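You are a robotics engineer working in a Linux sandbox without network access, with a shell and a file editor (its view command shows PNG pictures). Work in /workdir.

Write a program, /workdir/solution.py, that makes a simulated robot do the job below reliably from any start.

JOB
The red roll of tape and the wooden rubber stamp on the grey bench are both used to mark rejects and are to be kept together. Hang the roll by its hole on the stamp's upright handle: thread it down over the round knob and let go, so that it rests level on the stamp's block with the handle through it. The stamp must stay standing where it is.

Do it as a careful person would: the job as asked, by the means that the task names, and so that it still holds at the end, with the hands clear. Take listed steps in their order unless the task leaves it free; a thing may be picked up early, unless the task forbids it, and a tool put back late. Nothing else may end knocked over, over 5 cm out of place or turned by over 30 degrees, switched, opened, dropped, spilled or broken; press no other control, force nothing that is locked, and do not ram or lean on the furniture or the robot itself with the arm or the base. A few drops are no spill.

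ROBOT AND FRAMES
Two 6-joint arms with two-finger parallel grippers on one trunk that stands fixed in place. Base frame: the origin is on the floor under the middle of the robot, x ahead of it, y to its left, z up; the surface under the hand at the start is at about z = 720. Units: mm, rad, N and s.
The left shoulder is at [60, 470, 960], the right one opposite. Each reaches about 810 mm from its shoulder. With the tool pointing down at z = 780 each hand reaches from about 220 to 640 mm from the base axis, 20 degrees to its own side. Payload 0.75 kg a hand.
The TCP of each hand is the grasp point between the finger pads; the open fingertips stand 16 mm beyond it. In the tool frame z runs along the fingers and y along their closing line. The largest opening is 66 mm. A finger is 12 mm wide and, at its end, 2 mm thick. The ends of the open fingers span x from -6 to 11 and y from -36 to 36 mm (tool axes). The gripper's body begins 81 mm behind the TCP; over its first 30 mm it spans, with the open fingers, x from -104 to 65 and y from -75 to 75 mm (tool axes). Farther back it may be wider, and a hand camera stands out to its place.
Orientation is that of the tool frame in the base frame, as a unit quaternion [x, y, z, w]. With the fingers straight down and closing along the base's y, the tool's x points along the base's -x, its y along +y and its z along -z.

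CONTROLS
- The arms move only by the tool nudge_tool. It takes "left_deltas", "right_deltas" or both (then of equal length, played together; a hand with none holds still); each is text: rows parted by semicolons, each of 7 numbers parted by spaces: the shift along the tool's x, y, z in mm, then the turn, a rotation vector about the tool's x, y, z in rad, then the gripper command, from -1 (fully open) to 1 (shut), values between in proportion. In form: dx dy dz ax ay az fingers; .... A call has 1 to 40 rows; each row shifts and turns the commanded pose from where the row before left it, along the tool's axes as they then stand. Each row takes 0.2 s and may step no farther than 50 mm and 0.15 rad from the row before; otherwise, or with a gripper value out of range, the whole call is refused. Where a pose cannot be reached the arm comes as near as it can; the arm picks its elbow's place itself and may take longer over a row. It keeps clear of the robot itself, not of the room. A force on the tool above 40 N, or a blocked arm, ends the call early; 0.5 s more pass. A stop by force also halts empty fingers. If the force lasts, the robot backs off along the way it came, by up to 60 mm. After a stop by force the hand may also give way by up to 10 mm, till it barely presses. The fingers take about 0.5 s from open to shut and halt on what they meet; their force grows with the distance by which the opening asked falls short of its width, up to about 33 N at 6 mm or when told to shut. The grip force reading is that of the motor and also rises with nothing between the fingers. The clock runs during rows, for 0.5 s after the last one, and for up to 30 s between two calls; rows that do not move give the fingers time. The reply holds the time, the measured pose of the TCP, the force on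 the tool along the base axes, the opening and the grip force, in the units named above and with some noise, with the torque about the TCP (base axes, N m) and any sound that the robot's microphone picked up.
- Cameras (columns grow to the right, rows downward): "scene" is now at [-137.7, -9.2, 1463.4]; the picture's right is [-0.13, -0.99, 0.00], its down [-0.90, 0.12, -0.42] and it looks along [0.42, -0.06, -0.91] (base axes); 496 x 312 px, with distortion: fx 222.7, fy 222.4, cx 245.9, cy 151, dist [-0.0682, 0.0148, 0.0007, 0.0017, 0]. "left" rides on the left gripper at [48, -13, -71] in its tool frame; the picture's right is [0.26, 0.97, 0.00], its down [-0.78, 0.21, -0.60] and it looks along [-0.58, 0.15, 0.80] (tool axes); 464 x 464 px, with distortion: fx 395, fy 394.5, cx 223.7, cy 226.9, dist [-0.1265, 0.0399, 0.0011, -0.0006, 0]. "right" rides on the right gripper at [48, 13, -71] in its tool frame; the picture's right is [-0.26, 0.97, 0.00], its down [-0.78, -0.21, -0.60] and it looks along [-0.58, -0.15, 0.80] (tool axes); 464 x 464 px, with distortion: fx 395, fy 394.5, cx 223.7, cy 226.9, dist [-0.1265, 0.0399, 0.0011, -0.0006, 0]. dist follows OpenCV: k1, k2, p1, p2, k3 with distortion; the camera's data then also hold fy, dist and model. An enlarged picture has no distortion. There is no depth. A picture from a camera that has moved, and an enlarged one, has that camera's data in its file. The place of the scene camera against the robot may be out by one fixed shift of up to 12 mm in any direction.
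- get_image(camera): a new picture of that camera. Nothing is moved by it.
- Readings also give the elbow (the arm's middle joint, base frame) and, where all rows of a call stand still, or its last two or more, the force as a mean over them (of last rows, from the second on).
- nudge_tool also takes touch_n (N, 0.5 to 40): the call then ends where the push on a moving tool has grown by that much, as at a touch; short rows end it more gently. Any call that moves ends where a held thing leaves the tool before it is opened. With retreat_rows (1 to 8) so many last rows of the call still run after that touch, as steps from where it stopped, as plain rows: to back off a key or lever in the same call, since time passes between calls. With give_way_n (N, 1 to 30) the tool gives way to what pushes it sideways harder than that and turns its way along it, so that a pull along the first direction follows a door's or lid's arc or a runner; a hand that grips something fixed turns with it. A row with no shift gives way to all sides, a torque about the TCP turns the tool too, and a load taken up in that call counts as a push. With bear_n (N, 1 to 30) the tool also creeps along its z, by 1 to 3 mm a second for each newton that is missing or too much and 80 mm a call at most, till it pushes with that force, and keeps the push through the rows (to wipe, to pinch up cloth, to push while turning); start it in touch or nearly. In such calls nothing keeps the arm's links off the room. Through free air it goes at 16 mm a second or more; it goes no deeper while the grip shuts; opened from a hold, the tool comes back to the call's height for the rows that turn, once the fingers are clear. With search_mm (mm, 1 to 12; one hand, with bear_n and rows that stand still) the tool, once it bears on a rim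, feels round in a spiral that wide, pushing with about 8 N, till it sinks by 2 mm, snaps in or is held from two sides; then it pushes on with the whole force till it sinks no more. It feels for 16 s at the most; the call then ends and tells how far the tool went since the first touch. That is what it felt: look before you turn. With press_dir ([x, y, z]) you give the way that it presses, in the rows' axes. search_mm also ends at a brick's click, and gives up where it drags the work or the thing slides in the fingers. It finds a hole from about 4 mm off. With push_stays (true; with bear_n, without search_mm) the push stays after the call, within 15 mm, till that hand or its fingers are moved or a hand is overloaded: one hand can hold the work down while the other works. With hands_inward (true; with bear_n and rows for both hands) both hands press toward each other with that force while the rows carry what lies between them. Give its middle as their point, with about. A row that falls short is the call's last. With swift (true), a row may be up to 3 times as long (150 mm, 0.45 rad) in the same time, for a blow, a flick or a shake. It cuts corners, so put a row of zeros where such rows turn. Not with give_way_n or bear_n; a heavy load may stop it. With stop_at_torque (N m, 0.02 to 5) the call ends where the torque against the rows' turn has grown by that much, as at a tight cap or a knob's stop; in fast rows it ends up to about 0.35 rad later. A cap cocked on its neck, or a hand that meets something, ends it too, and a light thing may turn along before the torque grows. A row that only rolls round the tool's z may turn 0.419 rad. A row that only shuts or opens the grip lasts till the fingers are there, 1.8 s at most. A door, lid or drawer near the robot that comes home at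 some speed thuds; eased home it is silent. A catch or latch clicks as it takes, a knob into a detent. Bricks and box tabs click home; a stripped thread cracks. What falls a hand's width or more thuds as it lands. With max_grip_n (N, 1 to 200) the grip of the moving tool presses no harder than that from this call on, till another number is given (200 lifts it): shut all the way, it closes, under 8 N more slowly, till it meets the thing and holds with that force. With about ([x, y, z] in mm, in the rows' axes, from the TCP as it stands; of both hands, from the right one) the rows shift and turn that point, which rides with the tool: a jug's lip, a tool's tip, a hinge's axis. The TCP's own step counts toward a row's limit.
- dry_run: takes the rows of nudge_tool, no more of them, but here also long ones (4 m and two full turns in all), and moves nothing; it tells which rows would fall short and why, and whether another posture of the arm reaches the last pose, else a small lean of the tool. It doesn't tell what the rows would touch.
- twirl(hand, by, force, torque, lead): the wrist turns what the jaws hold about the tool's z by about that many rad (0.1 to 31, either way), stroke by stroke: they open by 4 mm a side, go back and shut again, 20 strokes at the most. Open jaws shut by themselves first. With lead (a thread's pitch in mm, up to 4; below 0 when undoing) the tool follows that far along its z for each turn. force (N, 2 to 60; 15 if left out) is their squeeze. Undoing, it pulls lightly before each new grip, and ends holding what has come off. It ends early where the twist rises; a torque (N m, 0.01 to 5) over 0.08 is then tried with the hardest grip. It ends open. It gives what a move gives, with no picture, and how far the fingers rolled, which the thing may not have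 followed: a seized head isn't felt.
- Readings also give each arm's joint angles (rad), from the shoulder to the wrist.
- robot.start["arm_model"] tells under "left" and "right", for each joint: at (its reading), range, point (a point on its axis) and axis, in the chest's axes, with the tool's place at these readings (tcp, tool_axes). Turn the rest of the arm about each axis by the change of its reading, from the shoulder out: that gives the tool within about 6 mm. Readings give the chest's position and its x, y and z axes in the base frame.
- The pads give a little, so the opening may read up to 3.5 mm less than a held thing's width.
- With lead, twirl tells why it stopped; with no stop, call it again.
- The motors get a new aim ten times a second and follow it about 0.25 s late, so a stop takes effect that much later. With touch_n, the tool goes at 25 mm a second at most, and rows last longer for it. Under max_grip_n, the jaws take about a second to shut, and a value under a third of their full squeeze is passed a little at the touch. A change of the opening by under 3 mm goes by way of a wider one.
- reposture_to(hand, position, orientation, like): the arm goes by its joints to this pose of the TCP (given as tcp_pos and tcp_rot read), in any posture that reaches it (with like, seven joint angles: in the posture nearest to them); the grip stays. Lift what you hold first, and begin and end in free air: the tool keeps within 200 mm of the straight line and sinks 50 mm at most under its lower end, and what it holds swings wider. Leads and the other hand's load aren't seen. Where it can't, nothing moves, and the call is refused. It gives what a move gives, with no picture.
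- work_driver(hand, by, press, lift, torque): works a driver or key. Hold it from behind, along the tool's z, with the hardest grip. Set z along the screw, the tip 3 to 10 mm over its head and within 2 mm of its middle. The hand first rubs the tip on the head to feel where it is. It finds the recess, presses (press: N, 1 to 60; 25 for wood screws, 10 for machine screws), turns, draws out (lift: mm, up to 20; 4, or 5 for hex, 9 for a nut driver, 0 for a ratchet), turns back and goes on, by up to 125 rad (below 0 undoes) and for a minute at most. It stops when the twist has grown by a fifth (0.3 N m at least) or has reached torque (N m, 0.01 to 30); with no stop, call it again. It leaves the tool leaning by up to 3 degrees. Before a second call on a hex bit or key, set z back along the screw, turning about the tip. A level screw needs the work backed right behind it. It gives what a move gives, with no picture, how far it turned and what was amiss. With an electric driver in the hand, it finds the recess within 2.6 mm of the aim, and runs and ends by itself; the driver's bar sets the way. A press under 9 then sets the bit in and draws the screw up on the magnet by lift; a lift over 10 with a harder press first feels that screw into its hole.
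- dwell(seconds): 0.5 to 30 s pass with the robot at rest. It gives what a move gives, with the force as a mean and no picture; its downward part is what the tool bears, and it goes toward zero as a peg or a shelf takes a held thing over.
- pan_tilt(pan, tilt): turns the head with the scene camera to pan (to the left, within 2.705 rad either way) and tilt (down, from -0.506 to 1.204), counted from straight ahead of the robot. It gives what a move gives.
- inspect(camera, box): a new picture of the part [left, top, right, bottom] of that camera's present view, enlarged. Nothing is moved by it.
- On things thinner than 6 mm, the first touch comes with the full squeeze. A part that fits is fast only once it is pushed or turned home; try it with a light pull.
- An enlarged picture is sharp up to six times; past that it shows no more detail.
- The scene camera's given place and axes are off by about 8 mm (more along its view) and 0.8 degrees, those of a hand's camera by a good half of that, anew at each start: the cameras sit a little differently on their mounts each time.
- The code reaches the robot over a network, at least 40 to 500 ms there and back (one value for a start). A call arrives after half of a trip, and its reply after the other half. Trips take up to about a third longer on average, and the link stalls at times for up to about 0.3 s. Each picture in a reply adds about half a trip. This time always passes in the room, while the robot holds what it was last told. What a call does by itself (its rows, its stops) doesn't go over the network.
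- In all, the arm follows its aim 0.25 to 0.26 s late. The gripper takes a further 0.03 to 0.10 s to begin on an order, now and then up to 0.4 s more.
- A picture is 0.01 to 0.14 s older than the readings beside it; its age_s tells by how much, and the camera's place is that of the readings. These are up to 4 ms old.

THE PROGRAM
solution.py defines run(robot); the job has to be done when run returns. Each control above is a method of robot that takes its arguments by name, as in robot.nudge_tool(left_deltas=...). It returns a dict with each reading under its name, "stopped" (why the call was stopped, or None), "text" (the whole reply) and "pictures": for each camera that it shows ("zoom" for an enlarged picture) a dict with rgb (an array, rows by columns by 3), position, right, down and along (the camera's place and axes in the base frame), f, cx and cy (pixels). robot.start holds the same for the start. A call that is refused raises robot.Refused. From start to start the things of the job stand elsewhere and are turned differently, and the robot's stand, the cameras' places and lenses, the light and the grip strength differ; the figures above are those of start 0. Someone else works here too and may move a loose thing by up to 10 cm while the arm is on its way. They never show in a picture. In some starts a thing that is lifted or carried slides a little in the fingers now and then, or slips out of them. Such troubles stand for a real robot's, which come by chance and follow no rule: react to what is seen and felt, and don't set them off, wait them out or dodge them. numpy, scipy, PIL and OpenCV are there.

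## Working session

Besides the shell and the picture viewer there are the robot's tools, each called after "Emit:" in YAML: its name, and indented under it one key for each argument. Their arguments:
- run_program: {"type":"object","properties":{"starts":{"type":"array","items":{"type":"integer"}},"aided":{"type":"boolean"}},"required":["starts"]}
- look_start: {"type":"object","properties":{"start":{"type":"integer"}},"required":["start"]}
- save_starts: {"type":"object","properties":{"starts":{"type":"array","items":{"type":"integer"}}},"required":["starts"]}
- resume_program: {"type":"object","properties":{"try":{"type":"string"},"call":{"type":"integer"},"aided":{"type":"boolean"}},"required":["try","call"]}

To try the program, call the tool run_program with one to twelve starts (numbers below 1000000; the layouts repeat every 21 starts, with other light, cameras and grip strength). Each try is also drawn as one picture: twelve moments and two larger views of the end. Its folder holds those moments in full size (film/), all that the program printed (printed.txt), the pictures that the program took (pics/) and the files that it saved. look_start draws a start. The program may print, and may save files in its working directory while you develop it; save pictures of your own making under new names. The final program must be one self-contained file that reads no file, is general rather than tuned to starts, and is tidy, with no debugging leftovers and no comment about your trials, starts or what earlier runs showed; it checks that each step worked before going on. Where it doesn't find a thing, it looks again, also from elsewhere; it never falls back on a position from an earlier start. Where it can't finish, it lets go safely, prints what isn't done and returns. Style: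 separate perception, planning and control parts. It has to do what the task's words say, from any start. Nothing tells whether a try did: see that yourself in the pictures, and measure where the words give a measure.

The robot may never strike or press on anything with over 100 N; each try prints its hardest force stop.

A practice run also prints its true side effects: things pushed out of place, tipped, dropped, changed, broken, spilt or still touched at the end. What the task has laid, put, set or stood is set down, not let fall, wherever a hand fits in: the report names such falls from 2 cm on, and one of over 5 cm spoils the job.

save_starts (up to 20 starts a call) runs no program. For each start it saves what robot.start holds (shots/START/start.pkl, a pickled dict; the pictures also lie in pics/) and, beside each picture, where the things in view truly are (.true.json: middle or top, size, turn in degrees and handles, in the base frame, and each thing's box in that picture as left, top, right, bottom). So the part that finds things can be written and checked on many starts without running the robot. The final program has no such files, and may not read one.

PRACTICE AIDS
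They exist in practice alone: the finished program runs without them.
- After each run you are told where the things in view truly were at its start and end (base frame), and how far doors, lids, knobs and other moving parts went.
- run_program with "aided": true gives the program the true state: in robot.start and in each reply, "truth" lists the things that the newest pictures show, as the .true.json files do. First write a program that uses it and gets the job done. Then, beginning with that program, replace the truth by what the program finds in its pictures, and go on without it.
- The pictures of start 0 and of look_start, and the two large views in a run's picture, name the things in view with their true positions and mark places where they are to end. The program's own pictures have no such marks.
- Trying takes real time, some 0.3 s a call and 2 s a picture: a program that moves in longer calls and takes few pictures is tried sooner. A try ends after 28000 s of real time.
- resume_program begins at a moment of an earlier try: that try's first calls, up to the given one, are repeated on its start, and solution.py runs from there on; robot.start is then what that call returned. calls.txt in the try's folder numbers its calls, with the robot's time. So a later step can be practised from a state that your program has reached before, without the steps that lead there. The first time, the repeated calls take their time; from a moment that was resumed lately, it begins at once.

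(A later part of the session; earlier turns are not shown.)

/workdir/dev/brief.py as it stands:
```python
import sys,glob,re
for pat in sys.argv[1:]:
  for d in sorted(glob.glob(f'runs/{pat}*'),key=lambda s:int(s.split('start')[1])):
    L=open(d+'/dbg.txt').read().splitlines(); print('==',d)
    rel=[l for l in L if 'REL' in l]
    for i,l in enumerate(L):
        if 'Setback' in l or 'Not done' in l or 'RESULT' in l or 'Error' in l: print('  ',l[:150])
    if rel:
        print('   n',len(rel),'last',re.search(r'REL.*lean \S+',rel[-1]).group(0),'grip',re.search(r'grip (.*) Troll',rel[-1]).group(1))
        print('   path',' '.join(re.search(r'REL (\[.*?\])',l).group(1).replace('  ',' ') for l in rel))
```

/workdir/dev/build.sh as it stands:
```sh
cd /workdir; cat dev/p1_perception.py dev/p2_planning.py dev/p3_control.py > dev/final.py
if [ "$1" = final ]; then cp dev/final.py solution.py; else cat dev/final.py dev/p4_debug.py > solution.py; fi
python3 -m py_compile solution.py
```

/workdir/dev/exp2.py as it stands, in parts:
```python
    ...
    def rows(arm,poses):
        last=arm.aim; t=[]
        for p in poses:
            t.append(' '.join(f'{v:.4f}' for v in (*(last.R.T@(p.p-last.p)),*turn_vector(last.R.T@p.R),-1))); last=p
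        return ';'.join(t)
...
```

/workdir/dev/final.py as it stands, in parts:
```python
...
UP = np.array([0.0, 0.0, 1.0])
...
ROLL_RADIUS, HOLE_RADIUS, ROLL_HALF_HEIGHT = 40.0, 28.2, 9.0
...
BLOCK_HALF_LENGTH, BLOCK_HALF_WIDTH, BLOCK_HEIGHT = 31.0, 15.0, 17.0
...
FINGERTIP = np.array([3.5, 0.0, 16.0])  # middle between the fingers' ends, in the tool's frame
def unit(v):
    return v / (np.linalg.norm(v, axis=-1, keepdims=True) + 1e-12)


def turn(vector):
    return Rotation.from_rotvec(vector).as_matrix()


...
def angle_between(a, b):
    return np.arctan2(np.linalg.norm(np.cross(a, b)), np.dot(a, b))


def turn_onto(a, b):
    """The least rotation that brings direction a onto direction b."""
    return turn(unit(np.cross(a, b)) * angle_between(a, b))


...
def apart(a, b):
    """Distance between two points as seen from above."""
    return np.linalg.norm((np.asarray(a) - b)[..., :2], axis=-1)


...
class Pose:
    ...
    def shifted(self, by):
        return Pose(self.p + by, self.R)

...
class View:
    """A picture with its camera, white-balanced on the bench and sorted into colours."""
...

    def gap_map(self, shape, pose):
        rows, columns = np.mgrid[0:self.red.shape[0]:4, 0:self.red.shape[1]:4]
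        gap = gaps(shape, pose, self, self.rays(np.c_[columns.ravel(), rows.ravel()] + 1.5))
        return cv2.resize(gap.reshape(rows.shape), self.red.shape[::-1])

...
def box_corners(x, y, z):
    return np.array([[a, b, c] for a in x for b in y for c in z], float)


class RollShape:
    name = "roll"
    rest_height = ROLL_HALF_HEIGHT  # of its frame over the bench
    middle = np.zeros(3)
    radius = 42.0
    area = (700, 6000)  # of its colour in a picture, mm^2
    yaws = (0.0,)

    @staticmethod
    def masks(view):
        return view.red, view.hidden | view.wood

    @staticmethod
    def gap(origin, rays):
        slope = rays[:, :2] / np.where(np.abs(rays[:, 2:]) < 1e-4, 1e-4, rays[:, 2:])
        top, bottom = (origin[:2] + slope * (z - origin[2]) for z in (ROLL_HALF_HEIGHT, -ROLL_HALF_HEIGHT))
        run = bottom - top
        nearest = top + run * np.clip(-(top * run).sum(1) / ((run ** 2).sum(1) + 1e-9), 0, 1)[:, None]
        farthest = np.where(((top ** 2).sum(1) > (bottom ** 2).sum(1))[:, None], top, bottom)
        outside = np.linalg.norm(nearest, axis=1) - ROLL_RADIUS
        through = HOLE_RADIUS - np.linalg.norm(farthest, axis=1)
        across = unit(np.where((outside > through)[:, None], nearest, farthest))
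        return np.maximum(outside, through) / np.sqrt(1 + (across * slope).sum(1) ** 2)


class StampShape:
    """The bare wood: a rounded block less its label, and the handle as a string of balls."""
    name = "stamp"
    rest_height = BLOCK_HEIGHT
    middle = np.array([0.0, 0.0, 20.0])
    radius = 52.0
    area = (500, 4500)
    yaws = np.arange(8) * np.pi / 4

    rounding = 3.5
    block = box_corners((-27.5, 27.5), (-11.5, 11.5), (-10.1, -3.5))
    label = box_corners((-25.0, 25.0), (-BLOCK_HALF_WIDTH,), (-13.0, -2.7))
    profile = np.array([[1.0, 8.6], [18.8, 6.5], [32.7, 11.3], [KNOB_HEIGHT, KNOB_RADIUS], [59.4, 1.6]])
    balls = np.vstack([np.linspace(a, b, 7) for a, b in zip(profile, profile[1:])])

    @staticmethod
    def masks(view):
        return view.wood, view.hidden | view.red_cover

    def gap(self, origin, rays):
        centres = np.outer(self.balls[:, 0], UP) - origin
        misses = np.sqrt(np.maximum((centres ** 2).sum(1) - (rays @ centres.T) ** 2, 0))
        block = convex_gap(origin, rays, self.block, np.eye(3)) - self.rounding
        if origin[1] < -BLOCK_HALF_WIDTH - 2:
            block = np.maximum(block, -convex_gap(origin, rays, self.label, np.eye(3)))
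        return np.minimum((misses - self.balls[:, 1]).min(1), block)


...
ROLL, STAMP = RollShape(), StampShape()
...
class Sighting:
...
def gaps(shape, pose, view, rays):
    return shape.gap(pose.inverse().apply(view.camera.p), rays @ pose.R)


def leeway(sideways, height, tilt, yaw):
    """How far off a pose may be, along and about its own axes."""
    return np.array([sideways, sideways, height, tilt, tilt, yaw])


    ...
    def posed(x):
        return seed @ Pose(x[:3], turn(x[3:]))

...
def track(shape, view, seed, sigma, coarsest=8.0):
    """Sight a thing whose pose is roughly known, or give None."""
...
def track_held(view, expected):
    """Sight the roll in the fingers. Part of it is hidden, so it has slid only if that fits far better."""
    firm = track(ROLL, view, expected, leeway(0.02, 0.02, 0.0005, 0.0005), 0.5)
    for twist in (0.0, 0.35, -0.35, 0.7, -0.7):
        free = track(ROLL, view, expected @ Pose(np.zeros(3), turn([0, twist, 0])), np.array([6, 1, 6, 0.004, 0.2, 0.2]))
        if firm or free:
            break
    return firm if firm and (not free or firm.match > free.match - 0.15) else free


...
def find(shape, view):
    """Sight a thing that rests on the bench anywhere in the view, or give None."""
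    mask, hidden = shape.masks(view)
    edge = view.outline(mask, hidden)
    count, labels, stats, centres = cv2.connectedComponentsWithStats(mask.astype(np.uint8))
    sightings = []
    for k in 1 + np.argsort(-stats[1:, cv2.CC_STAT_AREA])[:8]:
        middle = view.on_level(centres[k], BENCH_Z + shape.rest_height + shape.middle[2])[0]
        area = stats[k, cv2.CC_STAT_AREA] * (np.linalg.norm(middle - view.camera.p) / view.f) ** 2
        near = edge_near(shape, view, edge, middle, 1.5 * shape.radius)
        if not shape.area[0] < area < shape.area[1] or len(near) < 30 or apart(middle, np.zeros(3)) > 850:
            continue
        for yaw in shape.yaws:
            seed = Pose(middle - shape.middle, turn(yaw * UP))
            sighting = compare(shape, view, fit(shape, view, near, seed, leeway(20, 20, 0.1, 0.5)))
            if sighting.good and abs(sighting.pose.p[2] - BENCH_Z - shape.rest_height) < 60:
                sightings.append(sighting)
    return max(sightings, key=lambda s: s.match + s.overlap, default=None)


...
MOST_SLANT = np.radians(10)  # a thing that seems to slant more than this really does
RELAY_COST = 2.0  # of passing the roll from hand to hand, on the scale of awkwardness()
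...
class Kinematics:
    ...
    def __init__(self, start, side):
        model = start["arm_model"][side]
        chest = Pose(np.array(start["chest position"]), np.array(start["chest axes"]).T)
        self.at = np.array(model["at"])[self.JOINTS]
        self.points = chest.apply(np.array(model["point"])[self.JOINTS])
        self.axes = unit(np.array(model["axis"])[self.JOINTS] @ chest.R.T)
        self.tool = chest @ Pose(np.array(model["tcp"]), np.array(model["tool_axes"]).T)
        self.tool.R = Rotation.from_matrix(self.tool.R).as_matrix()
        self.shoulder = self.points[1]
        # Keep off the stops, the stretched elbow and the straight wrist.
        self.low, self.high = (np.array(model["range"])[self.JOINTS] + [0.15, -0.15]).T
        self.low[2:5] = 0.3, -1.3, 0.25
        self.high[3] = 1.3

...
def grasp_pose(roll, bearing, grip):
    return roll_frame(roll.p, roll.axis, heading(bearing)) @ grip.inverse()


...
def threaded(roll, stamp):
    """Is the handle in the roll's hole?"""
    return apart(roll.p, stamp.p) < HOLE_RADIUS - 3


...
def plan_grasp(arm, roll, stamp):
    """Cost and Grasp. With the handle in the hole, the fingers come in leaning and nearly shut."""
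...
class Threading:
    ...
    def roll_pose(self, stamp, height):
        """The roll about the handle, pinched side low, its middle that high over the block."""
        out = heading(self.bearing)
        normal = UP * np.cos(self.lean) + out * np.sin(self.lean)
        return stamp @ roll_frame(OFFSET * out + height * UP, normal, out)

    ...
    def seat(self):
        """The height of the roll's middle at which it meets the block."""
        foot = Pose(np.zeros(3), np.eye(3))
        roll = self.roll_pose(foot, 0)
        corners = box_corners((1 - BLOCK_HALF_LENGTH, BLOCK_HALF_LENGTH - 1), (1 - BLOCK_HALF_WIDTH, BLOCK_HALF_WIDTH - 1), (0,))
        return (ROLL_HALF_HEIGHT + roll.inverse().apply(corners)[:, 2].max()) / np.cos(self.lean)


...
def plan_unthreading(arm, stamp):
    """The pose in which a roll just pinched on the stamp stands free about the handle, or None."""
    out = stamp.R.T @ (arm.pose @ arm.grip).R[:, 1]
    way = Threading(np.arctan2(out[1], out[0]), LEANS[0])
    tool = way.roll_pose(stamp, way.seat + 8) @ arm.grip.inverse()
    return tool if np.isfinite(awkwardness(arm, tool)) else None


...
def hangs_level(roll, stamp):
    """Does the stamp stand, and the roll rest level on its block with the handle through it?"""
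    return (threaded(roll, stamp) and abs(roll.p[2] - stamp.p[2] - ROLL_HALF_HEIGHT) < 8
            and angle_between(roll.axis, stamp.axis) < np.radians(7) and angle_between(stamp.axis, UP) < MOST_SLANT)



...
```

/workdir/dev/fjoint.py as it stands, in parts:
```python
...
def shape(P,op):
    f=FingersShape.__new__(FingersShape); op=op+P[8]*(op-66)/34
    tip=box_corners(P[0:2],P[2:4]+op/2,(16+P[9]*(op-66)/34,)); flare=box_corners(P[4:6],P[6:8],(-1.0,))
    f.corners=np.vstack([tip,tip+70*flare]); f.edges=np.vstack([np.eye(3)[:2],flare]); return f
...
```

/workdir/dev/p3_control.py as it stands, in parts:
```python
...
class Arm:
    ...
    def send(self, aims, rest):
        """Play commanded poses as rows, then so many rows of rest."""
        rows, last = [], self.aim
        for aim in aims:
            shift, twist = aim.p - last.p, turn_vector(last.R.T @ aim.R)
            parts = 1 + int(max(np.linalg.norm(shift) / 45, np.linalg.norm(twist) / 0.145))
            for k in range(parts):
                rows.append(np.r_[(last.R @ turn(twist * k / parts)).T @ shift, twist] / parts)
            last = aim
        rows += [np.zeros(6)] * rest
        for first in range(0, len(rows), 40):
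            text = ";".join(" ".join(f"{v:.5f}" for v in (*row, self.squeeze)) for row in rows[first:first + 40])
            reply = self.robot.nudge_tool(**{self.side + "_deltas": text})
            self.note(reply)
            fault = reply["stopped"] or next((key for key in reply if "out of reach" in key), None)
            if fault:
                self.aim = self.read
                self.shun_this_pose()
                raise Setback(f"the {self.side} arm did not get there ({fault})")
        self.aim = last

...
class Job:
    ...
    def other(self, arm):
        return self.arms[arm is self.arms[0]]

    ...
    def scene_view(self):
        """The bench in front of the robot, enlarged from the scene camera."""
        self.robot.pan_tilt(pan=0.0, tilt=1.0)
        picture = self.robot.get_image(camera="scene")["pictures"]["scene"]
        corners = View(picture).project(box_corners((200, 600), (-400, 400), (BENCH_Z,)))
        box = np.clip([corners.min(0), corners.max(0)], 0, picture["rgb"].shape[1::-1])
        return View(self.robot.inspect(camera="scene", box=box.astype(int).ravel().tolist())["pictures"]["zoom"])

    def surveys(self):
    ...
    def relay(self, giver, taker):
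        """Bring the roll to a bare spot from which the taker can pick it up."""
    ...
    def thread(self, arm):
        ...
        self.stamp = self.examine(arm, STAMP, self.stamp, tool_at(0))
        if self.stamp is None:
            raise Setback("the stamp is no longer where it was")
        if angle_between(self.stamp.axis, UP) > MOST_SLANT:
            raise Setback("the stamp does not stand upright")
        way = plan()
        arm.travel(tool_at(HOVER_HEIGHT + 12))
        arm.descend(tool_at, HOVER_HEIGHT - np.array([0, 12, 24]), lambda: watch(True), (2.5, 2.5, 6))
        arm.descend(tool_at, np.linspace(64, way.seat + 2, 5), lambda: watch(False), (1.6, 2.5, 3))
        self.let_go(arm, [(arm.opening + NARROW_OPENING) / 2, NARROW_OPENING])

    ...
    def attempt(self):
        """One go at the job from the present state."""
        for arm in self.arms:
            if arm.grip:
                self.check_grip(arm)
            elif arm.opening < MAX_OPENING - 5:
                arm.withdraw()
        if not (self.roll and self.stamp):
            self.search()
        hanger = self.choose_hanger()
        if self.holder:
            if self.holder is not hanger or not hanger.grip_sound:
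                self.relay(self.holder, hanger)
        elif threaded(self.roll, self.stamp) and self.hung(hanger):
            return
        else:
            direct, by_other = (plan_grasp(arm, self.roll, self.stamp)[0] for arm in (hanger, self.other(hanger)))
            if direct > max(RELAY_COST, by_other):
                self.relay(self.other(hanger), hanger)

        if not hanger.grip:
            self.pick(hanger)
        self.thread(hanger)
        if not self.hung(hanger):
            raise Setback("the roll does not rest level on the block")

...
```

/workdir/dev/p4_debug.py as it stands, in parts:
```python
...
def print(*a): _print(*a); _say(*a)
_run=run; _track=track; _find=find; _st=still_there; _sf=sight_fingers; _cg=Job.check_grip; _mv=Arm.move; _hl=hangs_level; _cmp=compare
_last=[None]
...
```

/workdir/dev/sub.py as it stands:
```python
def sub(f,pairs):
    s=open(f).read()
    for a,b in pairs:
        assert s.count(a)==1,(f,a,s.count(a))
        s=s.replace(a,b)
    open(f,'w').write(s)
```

```bash
cd /workdir; head -16 runs/020_start29/dbg.txt | cut -c1-170; python3 dev/brief.py 020 | cut -c1-330; grep -A14 "mode after" runs/020_start34/dbg.txt | cut -c1-170; grep REL runs/020_start34/dbg.txt | sed 's/.*REL/REL/' | tail -9;  grep REL runs/019_start30/dbg.txt | sed 's/.*REL/REL/' | tail -9
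```

```text
[0 0s] fingers [ 12.    1.9 -11.4]
[0 0s] fingers None
[1 4s] move left [330.1 375.9 990. ] err [-1.1  0.3  1.6] b [  7   6   0 -10  -4   7] T 
[2 6s] move right [ 329.9 -376.1  990. ] err [-1.9  1.1  1.9] b [-3 10 -3 -4 -1 -4] T 
[5 7s] find roll [ 237.8 -205.5  723. ] ax[ 3.  -1.1] m1.00 o0.92 s0.68 sd3.9/1.3
[5 7s] find stamp [344.6 125.1 691.1] ax[ 2.  -0.9] m0.98 o0.89 s0.95 sd5.4/0.7
[9 19s] move right [ 249.3 -247.4  850. ] err [ 1.4 -2.4 -2.5] b [  0  -3   3   8 -11 -10] T 
[10 19s] fingers None
[10 19s] find roll [ 248.7 -211.9  732.2] ax[-1.  1.] m0.96 o0.95 s0.98 sd0.3/0.5
[11 22s] move right [ 225.9 -239.7  850. ] err [2.1 1.  3. ] b [ 3 11 -2  8 -4  4] T 
[12 22s] fingers [ 6.  6. -3.]
[12 22s] find roll [ 250.3 -204.9  728.9] ax[-0.5  1.1] m0.90 o0.96 s0.98 sd0.3/0.4
[14 26s] move right [ 279.  -219.4  860. ] err [-1.6  1.3 -4.2] b [-1 -4  2  4 -3  2] T 
[15 28s] move right [ 279.  -219.4  810.4] err [-0.3 -1.   0.7] b [  1  -2   2   0 -10   6] T [([248.0, -205.0, 729.0], 0), ([333.0, 123.0, 759.0], 0)]
[16 28s] track roll [ 248.4 -201.7  729.3] ax[-0.3 -0. ] m0.96 o0.97 s0.54 sd0.3/0.4 
[17 30s] move right [ 278.2 -218.6  785.3] err [ 0.3 -0.6 -1.1] b [ 2 -6  3  5 -9 -3] T [([248.0, -205.0, 729.0], 0), ([333.0, 123.0, 759.0], 0)]
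== runs/020_start29
   [67 110s] Setback: the stamp has moved.
   [101 160s] RESULT [-1.2  0.2  6.3] 1.0 T rel[0. 0. 9.] tilt 0 st[333.0, 123.0, 759.0] 0
   n 9 last REL [-0.6  0.8 15. ] err [-0.1 -0.1  0. ] lean 20.0 grip [  3.1 -33.6   9.8] [-0.3  0. ] w 11.1
   path [ 0.2  0.1 104.2] [ -1.5  1.2 104.9] [-0.2 1.5 91.6] [ 0.5 6. 83.4] [-0.8 2.5 65.2] [-1.5 1.2 51.9] [-1.2 2.3 40.3] [ 0.7 5.1 29.6] [-0.6 0.8 15. ]
== runs/020_start34
   [63 94s] Setback: the stamp has moved.
   [101 142s] RESULT [2.7 7.  6. ] 1.0 T rel[0.4 6.3 9. ] tilt 0 st[415.0, 82.0, 759.0] 0
   n 12 last REL [ 0.7  5.4 15. ] err [-0.9 -0.5  2. ] lean 19.8 grip [  2.9 -33.5  13.3] [-2.6  0.3] w 11.7
   path [ 0.3  3.5 104.9] [ -0.3  2.5 105.2] [ 1.  2.8 93.1] [-0.1 3.8 78.5] [ 0.  2.9 63.2] [ 0.3 2.7 53.2] [ 0.7 3.8 38.4] [ 0.7 4.4 28. ] [ 2.3 2.8 16.4] [ 2.  1.4 40.8] [-0.9 4.3 26.5] [ 0.7 5.4 15. ]
[57 84s] mode after
[58 87s] move left [357.5 -21.6 860. ] err [-0.2 -0.3 -0.7] b [  1 -27   7   3  -6   5] T 
[59 90s] move left [424.1  74.6 874. ] err [-1.9 -0.8  5. ] b [ -3 -13   0   7  -4  -9] T 
[60 90s] find stamp [416.7  82.4 736.4] ax[-0.4  0.5] m1.00 o0.98 s0.99 sd0.6/0.2
[61 92s] move left [371.7  65.7 853.8] err [0.8 0.6 0.6] b [ -2 -13   3   7  -8  -6] T 
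[62 94s] move left [371.7  65.7 841.8] err [0.1 0.5 0.5] b [  0 -10  -1   5  -5  -3] T 
[63 94s] track roll [384.6  32.  841.4] ax[-8.4 17.9] m0.97 o0.97 s0.41 sd0.0/0.0 
[63 94s] track roll [384.7  32.  841.2] ax[-8.5 17.9] m0.97 o0.97 s0.41 sd0.2/0.3 
[63 94s]    grip [  2.9 -33.5  13.2] [-2.6  0.3] w 11.7 Troll [383.0, 32.0, 839.0] 20 REL [  0.3   3.5 104.9] err [49.9 36.7  2.9] lean 20.2 st [414.0, 83.0, 759.0] 0
[63 94s] track stamp None [385.8  28.8 736.5] ax[ 0. -0.] m0.00 o0.00 s0.00 sd1.5/0.3
[63 94s] still False 0.0
[63 94s] Setback: the stamp has moved.
[64 94s] track roll [384.6  32.  841.1] ax[-8.4 17.9] m0.97 o0.97 s0.41 sd0.0/0.0 
[64 94s] track roll [384.7  32.  840.9] ax[-8.5 17.8] m0.97 o0.97 s0.41 sd0.2/0.3 
[64 94s]    grip [  2.9 -33.5  13.2] [-2.6  0.3] w 11.7 Troll [383.0, 32.0, 839.0] 20 
REL [-0.1  3.8 78.5] err [-0.4  0.7  0.5] lean 19.8 st [414.0, 83.0, 759.0] 0
REL [ 0.   2.9 63.2] err [-1.3  0.2  2.2] lean 20.1 st [414.0, 83.0, 759.0] 0
REL [ 0.3  2.7 53.2] err [-1.4  1.3  2.2] lean 20.2 st [414.0, 83.0, 759.0] 0
REL [ 0.7  3.8 38.4] err [-1.   0.2  2.4] lean 19.9 st [414.0, 83.0, 759.0] 0
REL [ 0.7  4.4 28. ] err [-1.   0.8  2. ] lean 19.8 st [414.0, 83.0, 759.0] 0
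REL [ 2.3  2.8 16.4] err [-0.8  1.   2.4] lean 20.2 st [414.0, 83.0, 759.0] 0
REL [ 2.   1.4 40.8] err [-0.6  0.4  1.8] lean 20.8 st [414.0, 83.0, 759.0] 0
REL [-0.9  4.3 26.5] err [-1.7  0.3  2.5] lean 20.0 st [414.0, 83.0, 759.0] 0
REL [ 0.7  5.4 15. ] err [-0.9 -0.5  2. ] lean 19.8 st [415.0, 82.0, 759.0] 0
REL [ 0.6  3.7 80.6] err [-1.7  0.3  3.6] lean 20.1 st [404.0, 98.0, 759.0] 0
REL [ 1.   5.1 64.4] err [-2.1  1.   3.4] lean 19.6 st [404.0, 98.0, 759.0] 0
REL [ 0.9  5.5 49.5] err [-2.2  1.4  3.5] lean 19.3 st [404.0, 98.0, 759.0] 0
REL [ 0.2  1.7 43. ] err [-1.9  1.1  4. ] lean 21.0 st [404.0, 98.0, 759.0] 0
REL [ 0.4  4.8 26.6] err [-2.   1.5  3.6] lean 20.0 st [404.0, 98.0, 759.0] 0
REL [ 1.2  1.7 18.1] err [-2.5 -0.2  4.1] lean 20.1 st [405.0, 96.0, 759.0] 0
REL [-2.2  4.4 37.6] err [-1.8 -1.9  3.6] lean 19.7 st [406.0, 96.0, 759.0] 0
REL [-1.   3.2 28.8] err [-2.  -1.7  3.8] lean 20.3 st [406.0, 96.0, 759.0] 0
REL [ 0.3  4.1 16.7] err [-2.2 -2.1  3.7] lean 20.0 st [406.0, 96.0, 759.0] 0
```

```bash
cd /workdir; sh dev/build.sh; awk 'length>112{print FILENAME":"FNR": "$0}' dev/p1_perception.py dev/p2_planning.py dev/p3_control.py; python3 - <<'EOF'
import re,ast
src=open('dev/final.py').read(); t=ast.parse(src)
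names=set()
for n in ast.walk(t):
    if isinstance(n,(ast.FunctionDef,ast.ClassDef)): names.add(n.name)
    if isinstance(n,ast.Name) and isinstance(n.ctx,ast.Store): names.add(n.id)
    if isinstance(n,ast.Attribute) and isinstance(n.ctx,ast.Store): names.add(n.attr)
    if isinstance(n,ast.arg): names.add(n.arg)
print([n for n in names if len(re.findall(r'\b'+n+r'\b',src))<2])
print([ (n,len(re.findall(r'\.'+n+r'\b',src))) for n in ('name','area','yaws','spread','amiss','shown','f','red_cover','bench_z')])
EOF
python3 -m pyflakes dev/final.py 2>&1 | head
```

```text
dev/p1_perception.py:305:         slope = np.column_stack([gaps(shape, posed(x + d), view, rays) - miss for d in np.diag(probes)]) / probes
dev/p1_perception.py:352:         free = track(ROLL, view, expected @ Pose(np.zeros(3), turn([0, twist, 0])), np.array([6, 1, 6, 0.004, 0.2, 0.2]))
dev/p1_perception.py:409:         by_roll = (apart(points, roll.p) < ROLL_RADIUS + 18) | (gaps(ROLL, roll, view, unit(points - view.camera.p)) < 6)
dev/p2_planning.py:65:         if np.linalg.norm(wrist - self.shoulder) > np.linalg.norm(np.diff(self.points[[1, 2, 4]], axis=0), axis=1).sum():
dev/p2_planning.py:164:         leaning = Pose(FINGERTIP, turn([-self.lean * np.sign(self.grip.p[1]), 0, 0])) @ Pose(-FINGERTIP, np.eye(3))
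dev/p2_planning.py:211:         corners = box_corners((1 - BLOCK_HALF_LENGTH, BLOCK_HALF_LENGTH - 1), (1 - BLOCK_HALF_WIDTH, BLOCK_HALF_WIDTH - 1), (0,))
dev/p2_planning.py:268:             and angle_between(roll.axis, stamp.axis) < np.radians(7) and angle_between(stamp.axis, UP) < MOST_SLANT)
dev/p3_control.py:67:             text = ";".join(" ".join(f"{v:.5f}" for v in (*row, self.squeeze)) for row in rows[first:first + 40])
dev/p3_control.py:199:         return View(self.robot.inspect(camera="scene", box=box.astype(int).ravel().tolist())["pictures"]["zoom"])
dev/p3_control.py:280:             roll = track(ROLL, view, self.stamp.shifted(ROLL_HALF_HEIGHT * UP), leeway(10, 10, 0.2, 0.1)) or find(ROLL, view)
dev/p3_control.py:333:         free = on_stamp and plan_unthreading(arm, Pose(self.stamp.p, turn_onto(self.stamp.axis, UP) @ self.stamp.R))
dev/p3_control.py:406:             fetch = (0.0 if arm.grip else RELAY_COST) if self.holder else plan_grasp(arm, self.roll, self.stamp)[0]
dev/p3_control.py:430:             direct, by_other = (plan_grasp(arm, self.roll, self.stamp)[0] for arm in (hanger, self.other(hanger)))
['__matmul__', 'labels']
[('name', 0), ('area', 2), ('yaws', 1), ('spread', 1), ('amiss', 2), ('shown', 2), ('f', 5), ('red_cover', 3), ('bench_z', 3)]
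python3.13: No module named pyflakes
```

```bash
cd /workdir; PYTHONPATH=dev python3 - <<'EOF'
from sub import sub
sub('dev/p1_perception.py',[
('''    name = "roll"
''','''    """A plain ring, with its frame in its middle."""
'''),
('''    name = "stamp"
''',''),
("""        slope = np.column_stack([gaps(shape, posed(x + d), view, rays) - miss for d in np.diag(probes)]) / probes
""","""        probed = np.column_stack([gaps(shape, posed(x + d), view, rays) for d in np.diag(probes)])
        slope = (probed - miss[:, None]) / probes
"""),
("""        free = track(ROLL, view, expected @ Pose(np.zeros(3), turn([0, twist, 0])), np.array([6, 1, 6, 0.004, 0.2, 0.2]))
""","""        free = track(ROLL, view, expected @ Pose(np.zeros(3), turn([0, twist, 0])), along_pads)
"""),
("""    firm = track(ROLL, view, expected, leeway(0.02""","""    along_pads = np.array([6, 1, 6, 0.004, 0.2, 0.2])
    firm = track(ROLL, view, expected, leeway(0.02"""),
("""        by_roll = (apart(points, roll.p) < ROLL_RADIUS + 18) | (gaps(ROLL, roll, view, unit(points - view.camera.p)) < 6)
""","""        behind = gaps(ROLL, roll, view, unit(points - view.camera.p)) < 6
        by_roll = behind | (apart(points, roll.p) < ROLL_RADIUS + 18)
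"""),
("count, labels, stats, centres = cv2.connectedComponentsWithStats(mask.astype(np.uint8))","stats, centres = cv2.connectedComponentsWithStats(mask.astype(np.uint8))[2:]"),
("""    def gap_map(self, shape, pose):
""","""    def gap_map(self, shape, pose):
        \"\"\"For each pixel, by how much its ray misses the shape.\"\"\"
"""),
])
sub('dev/p2_planning.py',[
("""        self.shoulder = self.points[1]
""","""        self.shoulder = self.points[1]
        self.reach = np.linalg.norm(np.diff(self.points[[1, 2, 4]], axis=0), axis=1).sum()  # of the wrist
"""),
("""> np.linalg.norm(np.diff(self.points[[1, 2, 4]], axis=0), axis=1).sum():""","> self.reach:"),
("""        leaning = Pose(FINGERTIP, turn([-self.lean * np.sign(self.grip.p[1]), 0, 0])) @ Pose(-FINGERTIP, np.eye(3))
        return grasp_pose(roll, self.bearing, self.grip) @ leaning
""","""        R = turn([-self.lean * np.sign(self.grip.p[1]), 0, 0])
        return grasp_pose(roll, self.bearing, self.grip) @ Pose(FINGERTIP - R @ FINGERTIP, R)
"""),
("""        foot = Pose(np.zeros(3), np.eye(3))
        roll = self.roll_pose(foot, 0)
        corners = box_corners((1 - BLOCK_HALF_LENGTH, BLOCK_HALF_LENGTH - 1), (1 - BLOCK_HALF_WIDTH, BLOCK_HALF_WIDTH - 1), (0,))
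""","""        roll = self.roll_pose(Pose(np.zeros(3), np.eye(3)), 0)
        corners = box_corners((-1, 1), (-1, 1), (0,)) * [BLOCK_HALF_LENGTH - 1, BLOCK_HALF_WIDTH - 1, 0]
"""),
("""    return (threaded(roll, stamp) and abs(roll.p[2] - stamp.p[2] - ROLL_HALF_HEIGHT) < 8
            and angle_between(roll.axis, stamp.axis) < np.radians(7) and angle_between(stamp.axis, UP) < MOST_SLANT)
""","""    seated = abs(roll.p[2] - stamp.p[2] - ROLL_HALF_HEIGHT) < 8
    level = angle_between(roll.axis, stamp.axis) < np.radians(7)
    return threaded(roll, stamp) and seated and level and angle_between(stamp.axis, UP) < MOST_SLANT
"""),
])
sub('dev/p3_control.py',[
("""        for first in range(0, len(rows), 40):
            text = ";".join(" ".join(f"{v:.5f}" for v in (*row, self.squeeze)) for row in rows[first:first + 40])
            reply = self.robot.nudge_tool(**{self.side + "_deltas": text})
""","""        texts = [" ".join(f"{v:.5f}" for v in (*row, self.squeeze)) for row in rows]
        for first in range(0, len(texts), 40):
            reply = self.robot.nudge_tool(**{self.side + "_deltas": ";".join(texts[first:first + 40])})
"""),
("""        box = np.clip([corners.min(0), corners.max(0)], 0, picture["rgb"].shape[1::-1])
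        return View(self.robot.inspect(camera="scene", box=box.astype(int).ravel().tolist())["pictures"]["zoom"])
""","""        box = np.clip([corners.min(0), corners.max(0)], 0, picture["rgb"].shape[1::-1]).astype(int)
        return View(self.robot.inspect(camera="scene", box=box.ravel().tolist())["pictures"]["zoom"])
"""),
("""            roll = track(ROLL, view, self.stamp.shifted(ROLL_HALF_HEIGHT * UP), leeway(10, 10, 0.2, 0.1)) or find(ROLL, view)
""","""            expected = self.stamp.shifted(ROLL_HALF_HEIGHT * UP)
            roll = track(ROLL, view, expected, leeway(10, 10, 0.2, 0.1)) or find(ROLL, view)
"""),
("""        free = on_stamp and plan_unthreading(arm, Pose(self.stamp.p, turn_onto(self.stamp.axis, UP) @ self.stamp.R))
""","""        upright = Pose(self.stamp.p, turn_onto(self.stamp.axis, UP) @ self.stamp.R)
        free = on_stamp and plan_unthreading(arm, upright)
"""),
("""            fetch = (0.0 if arm.grip else RELAY_COST) if self.holder else plan_grasp(arm, self.roll, self.stamp)[0]
            return min(fetch, RELAY_COST) + plan_threading""","""            if self.holder:
                fetch = 0.0 if arm.grip else RELAY_COST
            else:
                fetch = min(RELAY_COST, plan_grasp(arm, self.roll, self.stamp)[0])
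            return fetch + plan_threading"""),
("""            direct, by_other = (plan_grasp(arm, self.roll, self.stamp)[0] for arm in (hanger, self.other(hanger)))
            if direct > max(RELAY_COST, by_other):
                self.relay(self.other(hanger), hanger)
""","""            helper = self.other(hanger)
            direct, by_helper = (plan_grasp(arm, self.roll, self.stamp)[0] for arm in (hanger, helper))
            if direct > max(RELAY_COST, by_helper):
                self.relay(helper, hanger)
"""),
("way.seat + 2, 5)","way.seat + 2.5, 5)"),
])
sub('dev/p4_debug.py',[("_run=run;","ROLL.name='roll'; STAMP.name='stamp'\n_run=run;")])
EOF
sh dev/build.sh; awk 'length>112' dev/final.py; python3 dev/replay.py 020_start34 | grep -c . ; python3 dev/replay.py 020_start34 | head -20 | cut -c1-150
```

```text
69
diverged at 64 nudge_tool
[0 0s] fingers [-1.7  2.6  2.1]
[0 0s] fingers [ 0.3 -5.1 -0.6]
[1 3s] move left [330.  375.9 990. ] err [-1.3 -0.3  0.8] b [ 1  6 -3 -6 -1  3] T 
[2 6s] move right [ 330.  -376.1  990. ] err [-1.3 -0.5 -0.4] b [  9   1  -3 -12  -3  10] T 
[5 8s] find roll [461.3 -71.8 744.3] ax[ 1.5 -1.2] m0.99 o0.91 s0.93 sd4.4/1.1
[5 8s] find stamp [419.1  90.1 748.8] ax[ 0.1 -0.4] m0.96 o0.89 s0.90 sd5.7/1.1
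[9 17s] move right [447.2 -41.4 850. ] err [-1.3  2.1 -5. ] b [  2 -12   7  -5  -4   4] T 
[10 17s] find roll [454.9 -68.  728. ] ax[ 1.8 -4.6] m0.98 o0.97 s0.99 sd0.3/1.2
[12 21s] move right [428.3 -93.3 860. ] err [-2.  -0.5 -3.6] b [  0 -18   5  -4  -7   9] T 
[13 22s] move right [428.3 -93.3 812.1] err [0.6 0.9 3.3] b [  1 -13   8  -8  -9   2] T [([461.0, -80.0, 729.0], 0), ([414.0, 83.0, 759.0], 0)]
[14 22s] track roll [460.3 -76.8 732.1] ax[-0.2 -0. ] m1.00 o0.98 s0.67 sd0.2/0.4 
[15 25s] move right [430.  -92.8 788.1] err [-0.1 -0.2  1. ] b [ 1 -8  2 -8 -4 -2] T [([461.0, -80.0, 729.0], 0), ([414.0, 83.0, 759.0], 0)]
[16 25s] track roll [460.2 -76.5 732. ] ax[-0.3  0. ] m1.00 o0.98 s0.62 sd0.2/0.4 
[17 27s] move right [429.9 -92.6 769. ] err [-1.2 -2.7 -2.8] b [  1 -12  -1  -6 -10  -3] T [([461.0, -80.0, 729.0], 0), ([414.0, 83.0, 759.0], 0)]
[18 27s] track roll [460.  -76.8 732. ] ax[-0.4  0.1] m0.98 o0.98 s0.52 sd0.2/0.3 
[19 29s] move right [429.7 -92.9 755. ] err [ 0.7  0.2 -0.5] b [  1 -14   1  -3  -7  -2] T [([461.0, -80.0, 729.0], 0), ([414.0, 83.0, 759.0], 0)]
[20 29s] track roll [460.  -76.5 731.9] ax[-0.3  0.1] m0.87 o0.96 s0.55 sd0.2/0.2 
[21 31s] move right [429.7 -92.6 742.9] err [1.6 0.9 2.4] b [ 1 -8  1 -6  0 -2] T [([461.0, -80.0, 729.0], 0), ([414.0, 83.0, 759.0], 0)]
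[22 31s] track roll [460.  -76.4 731.8] ax[-0.3  0.1] m0.85 o0.96 s0.54 sd0.2/0.2 
```

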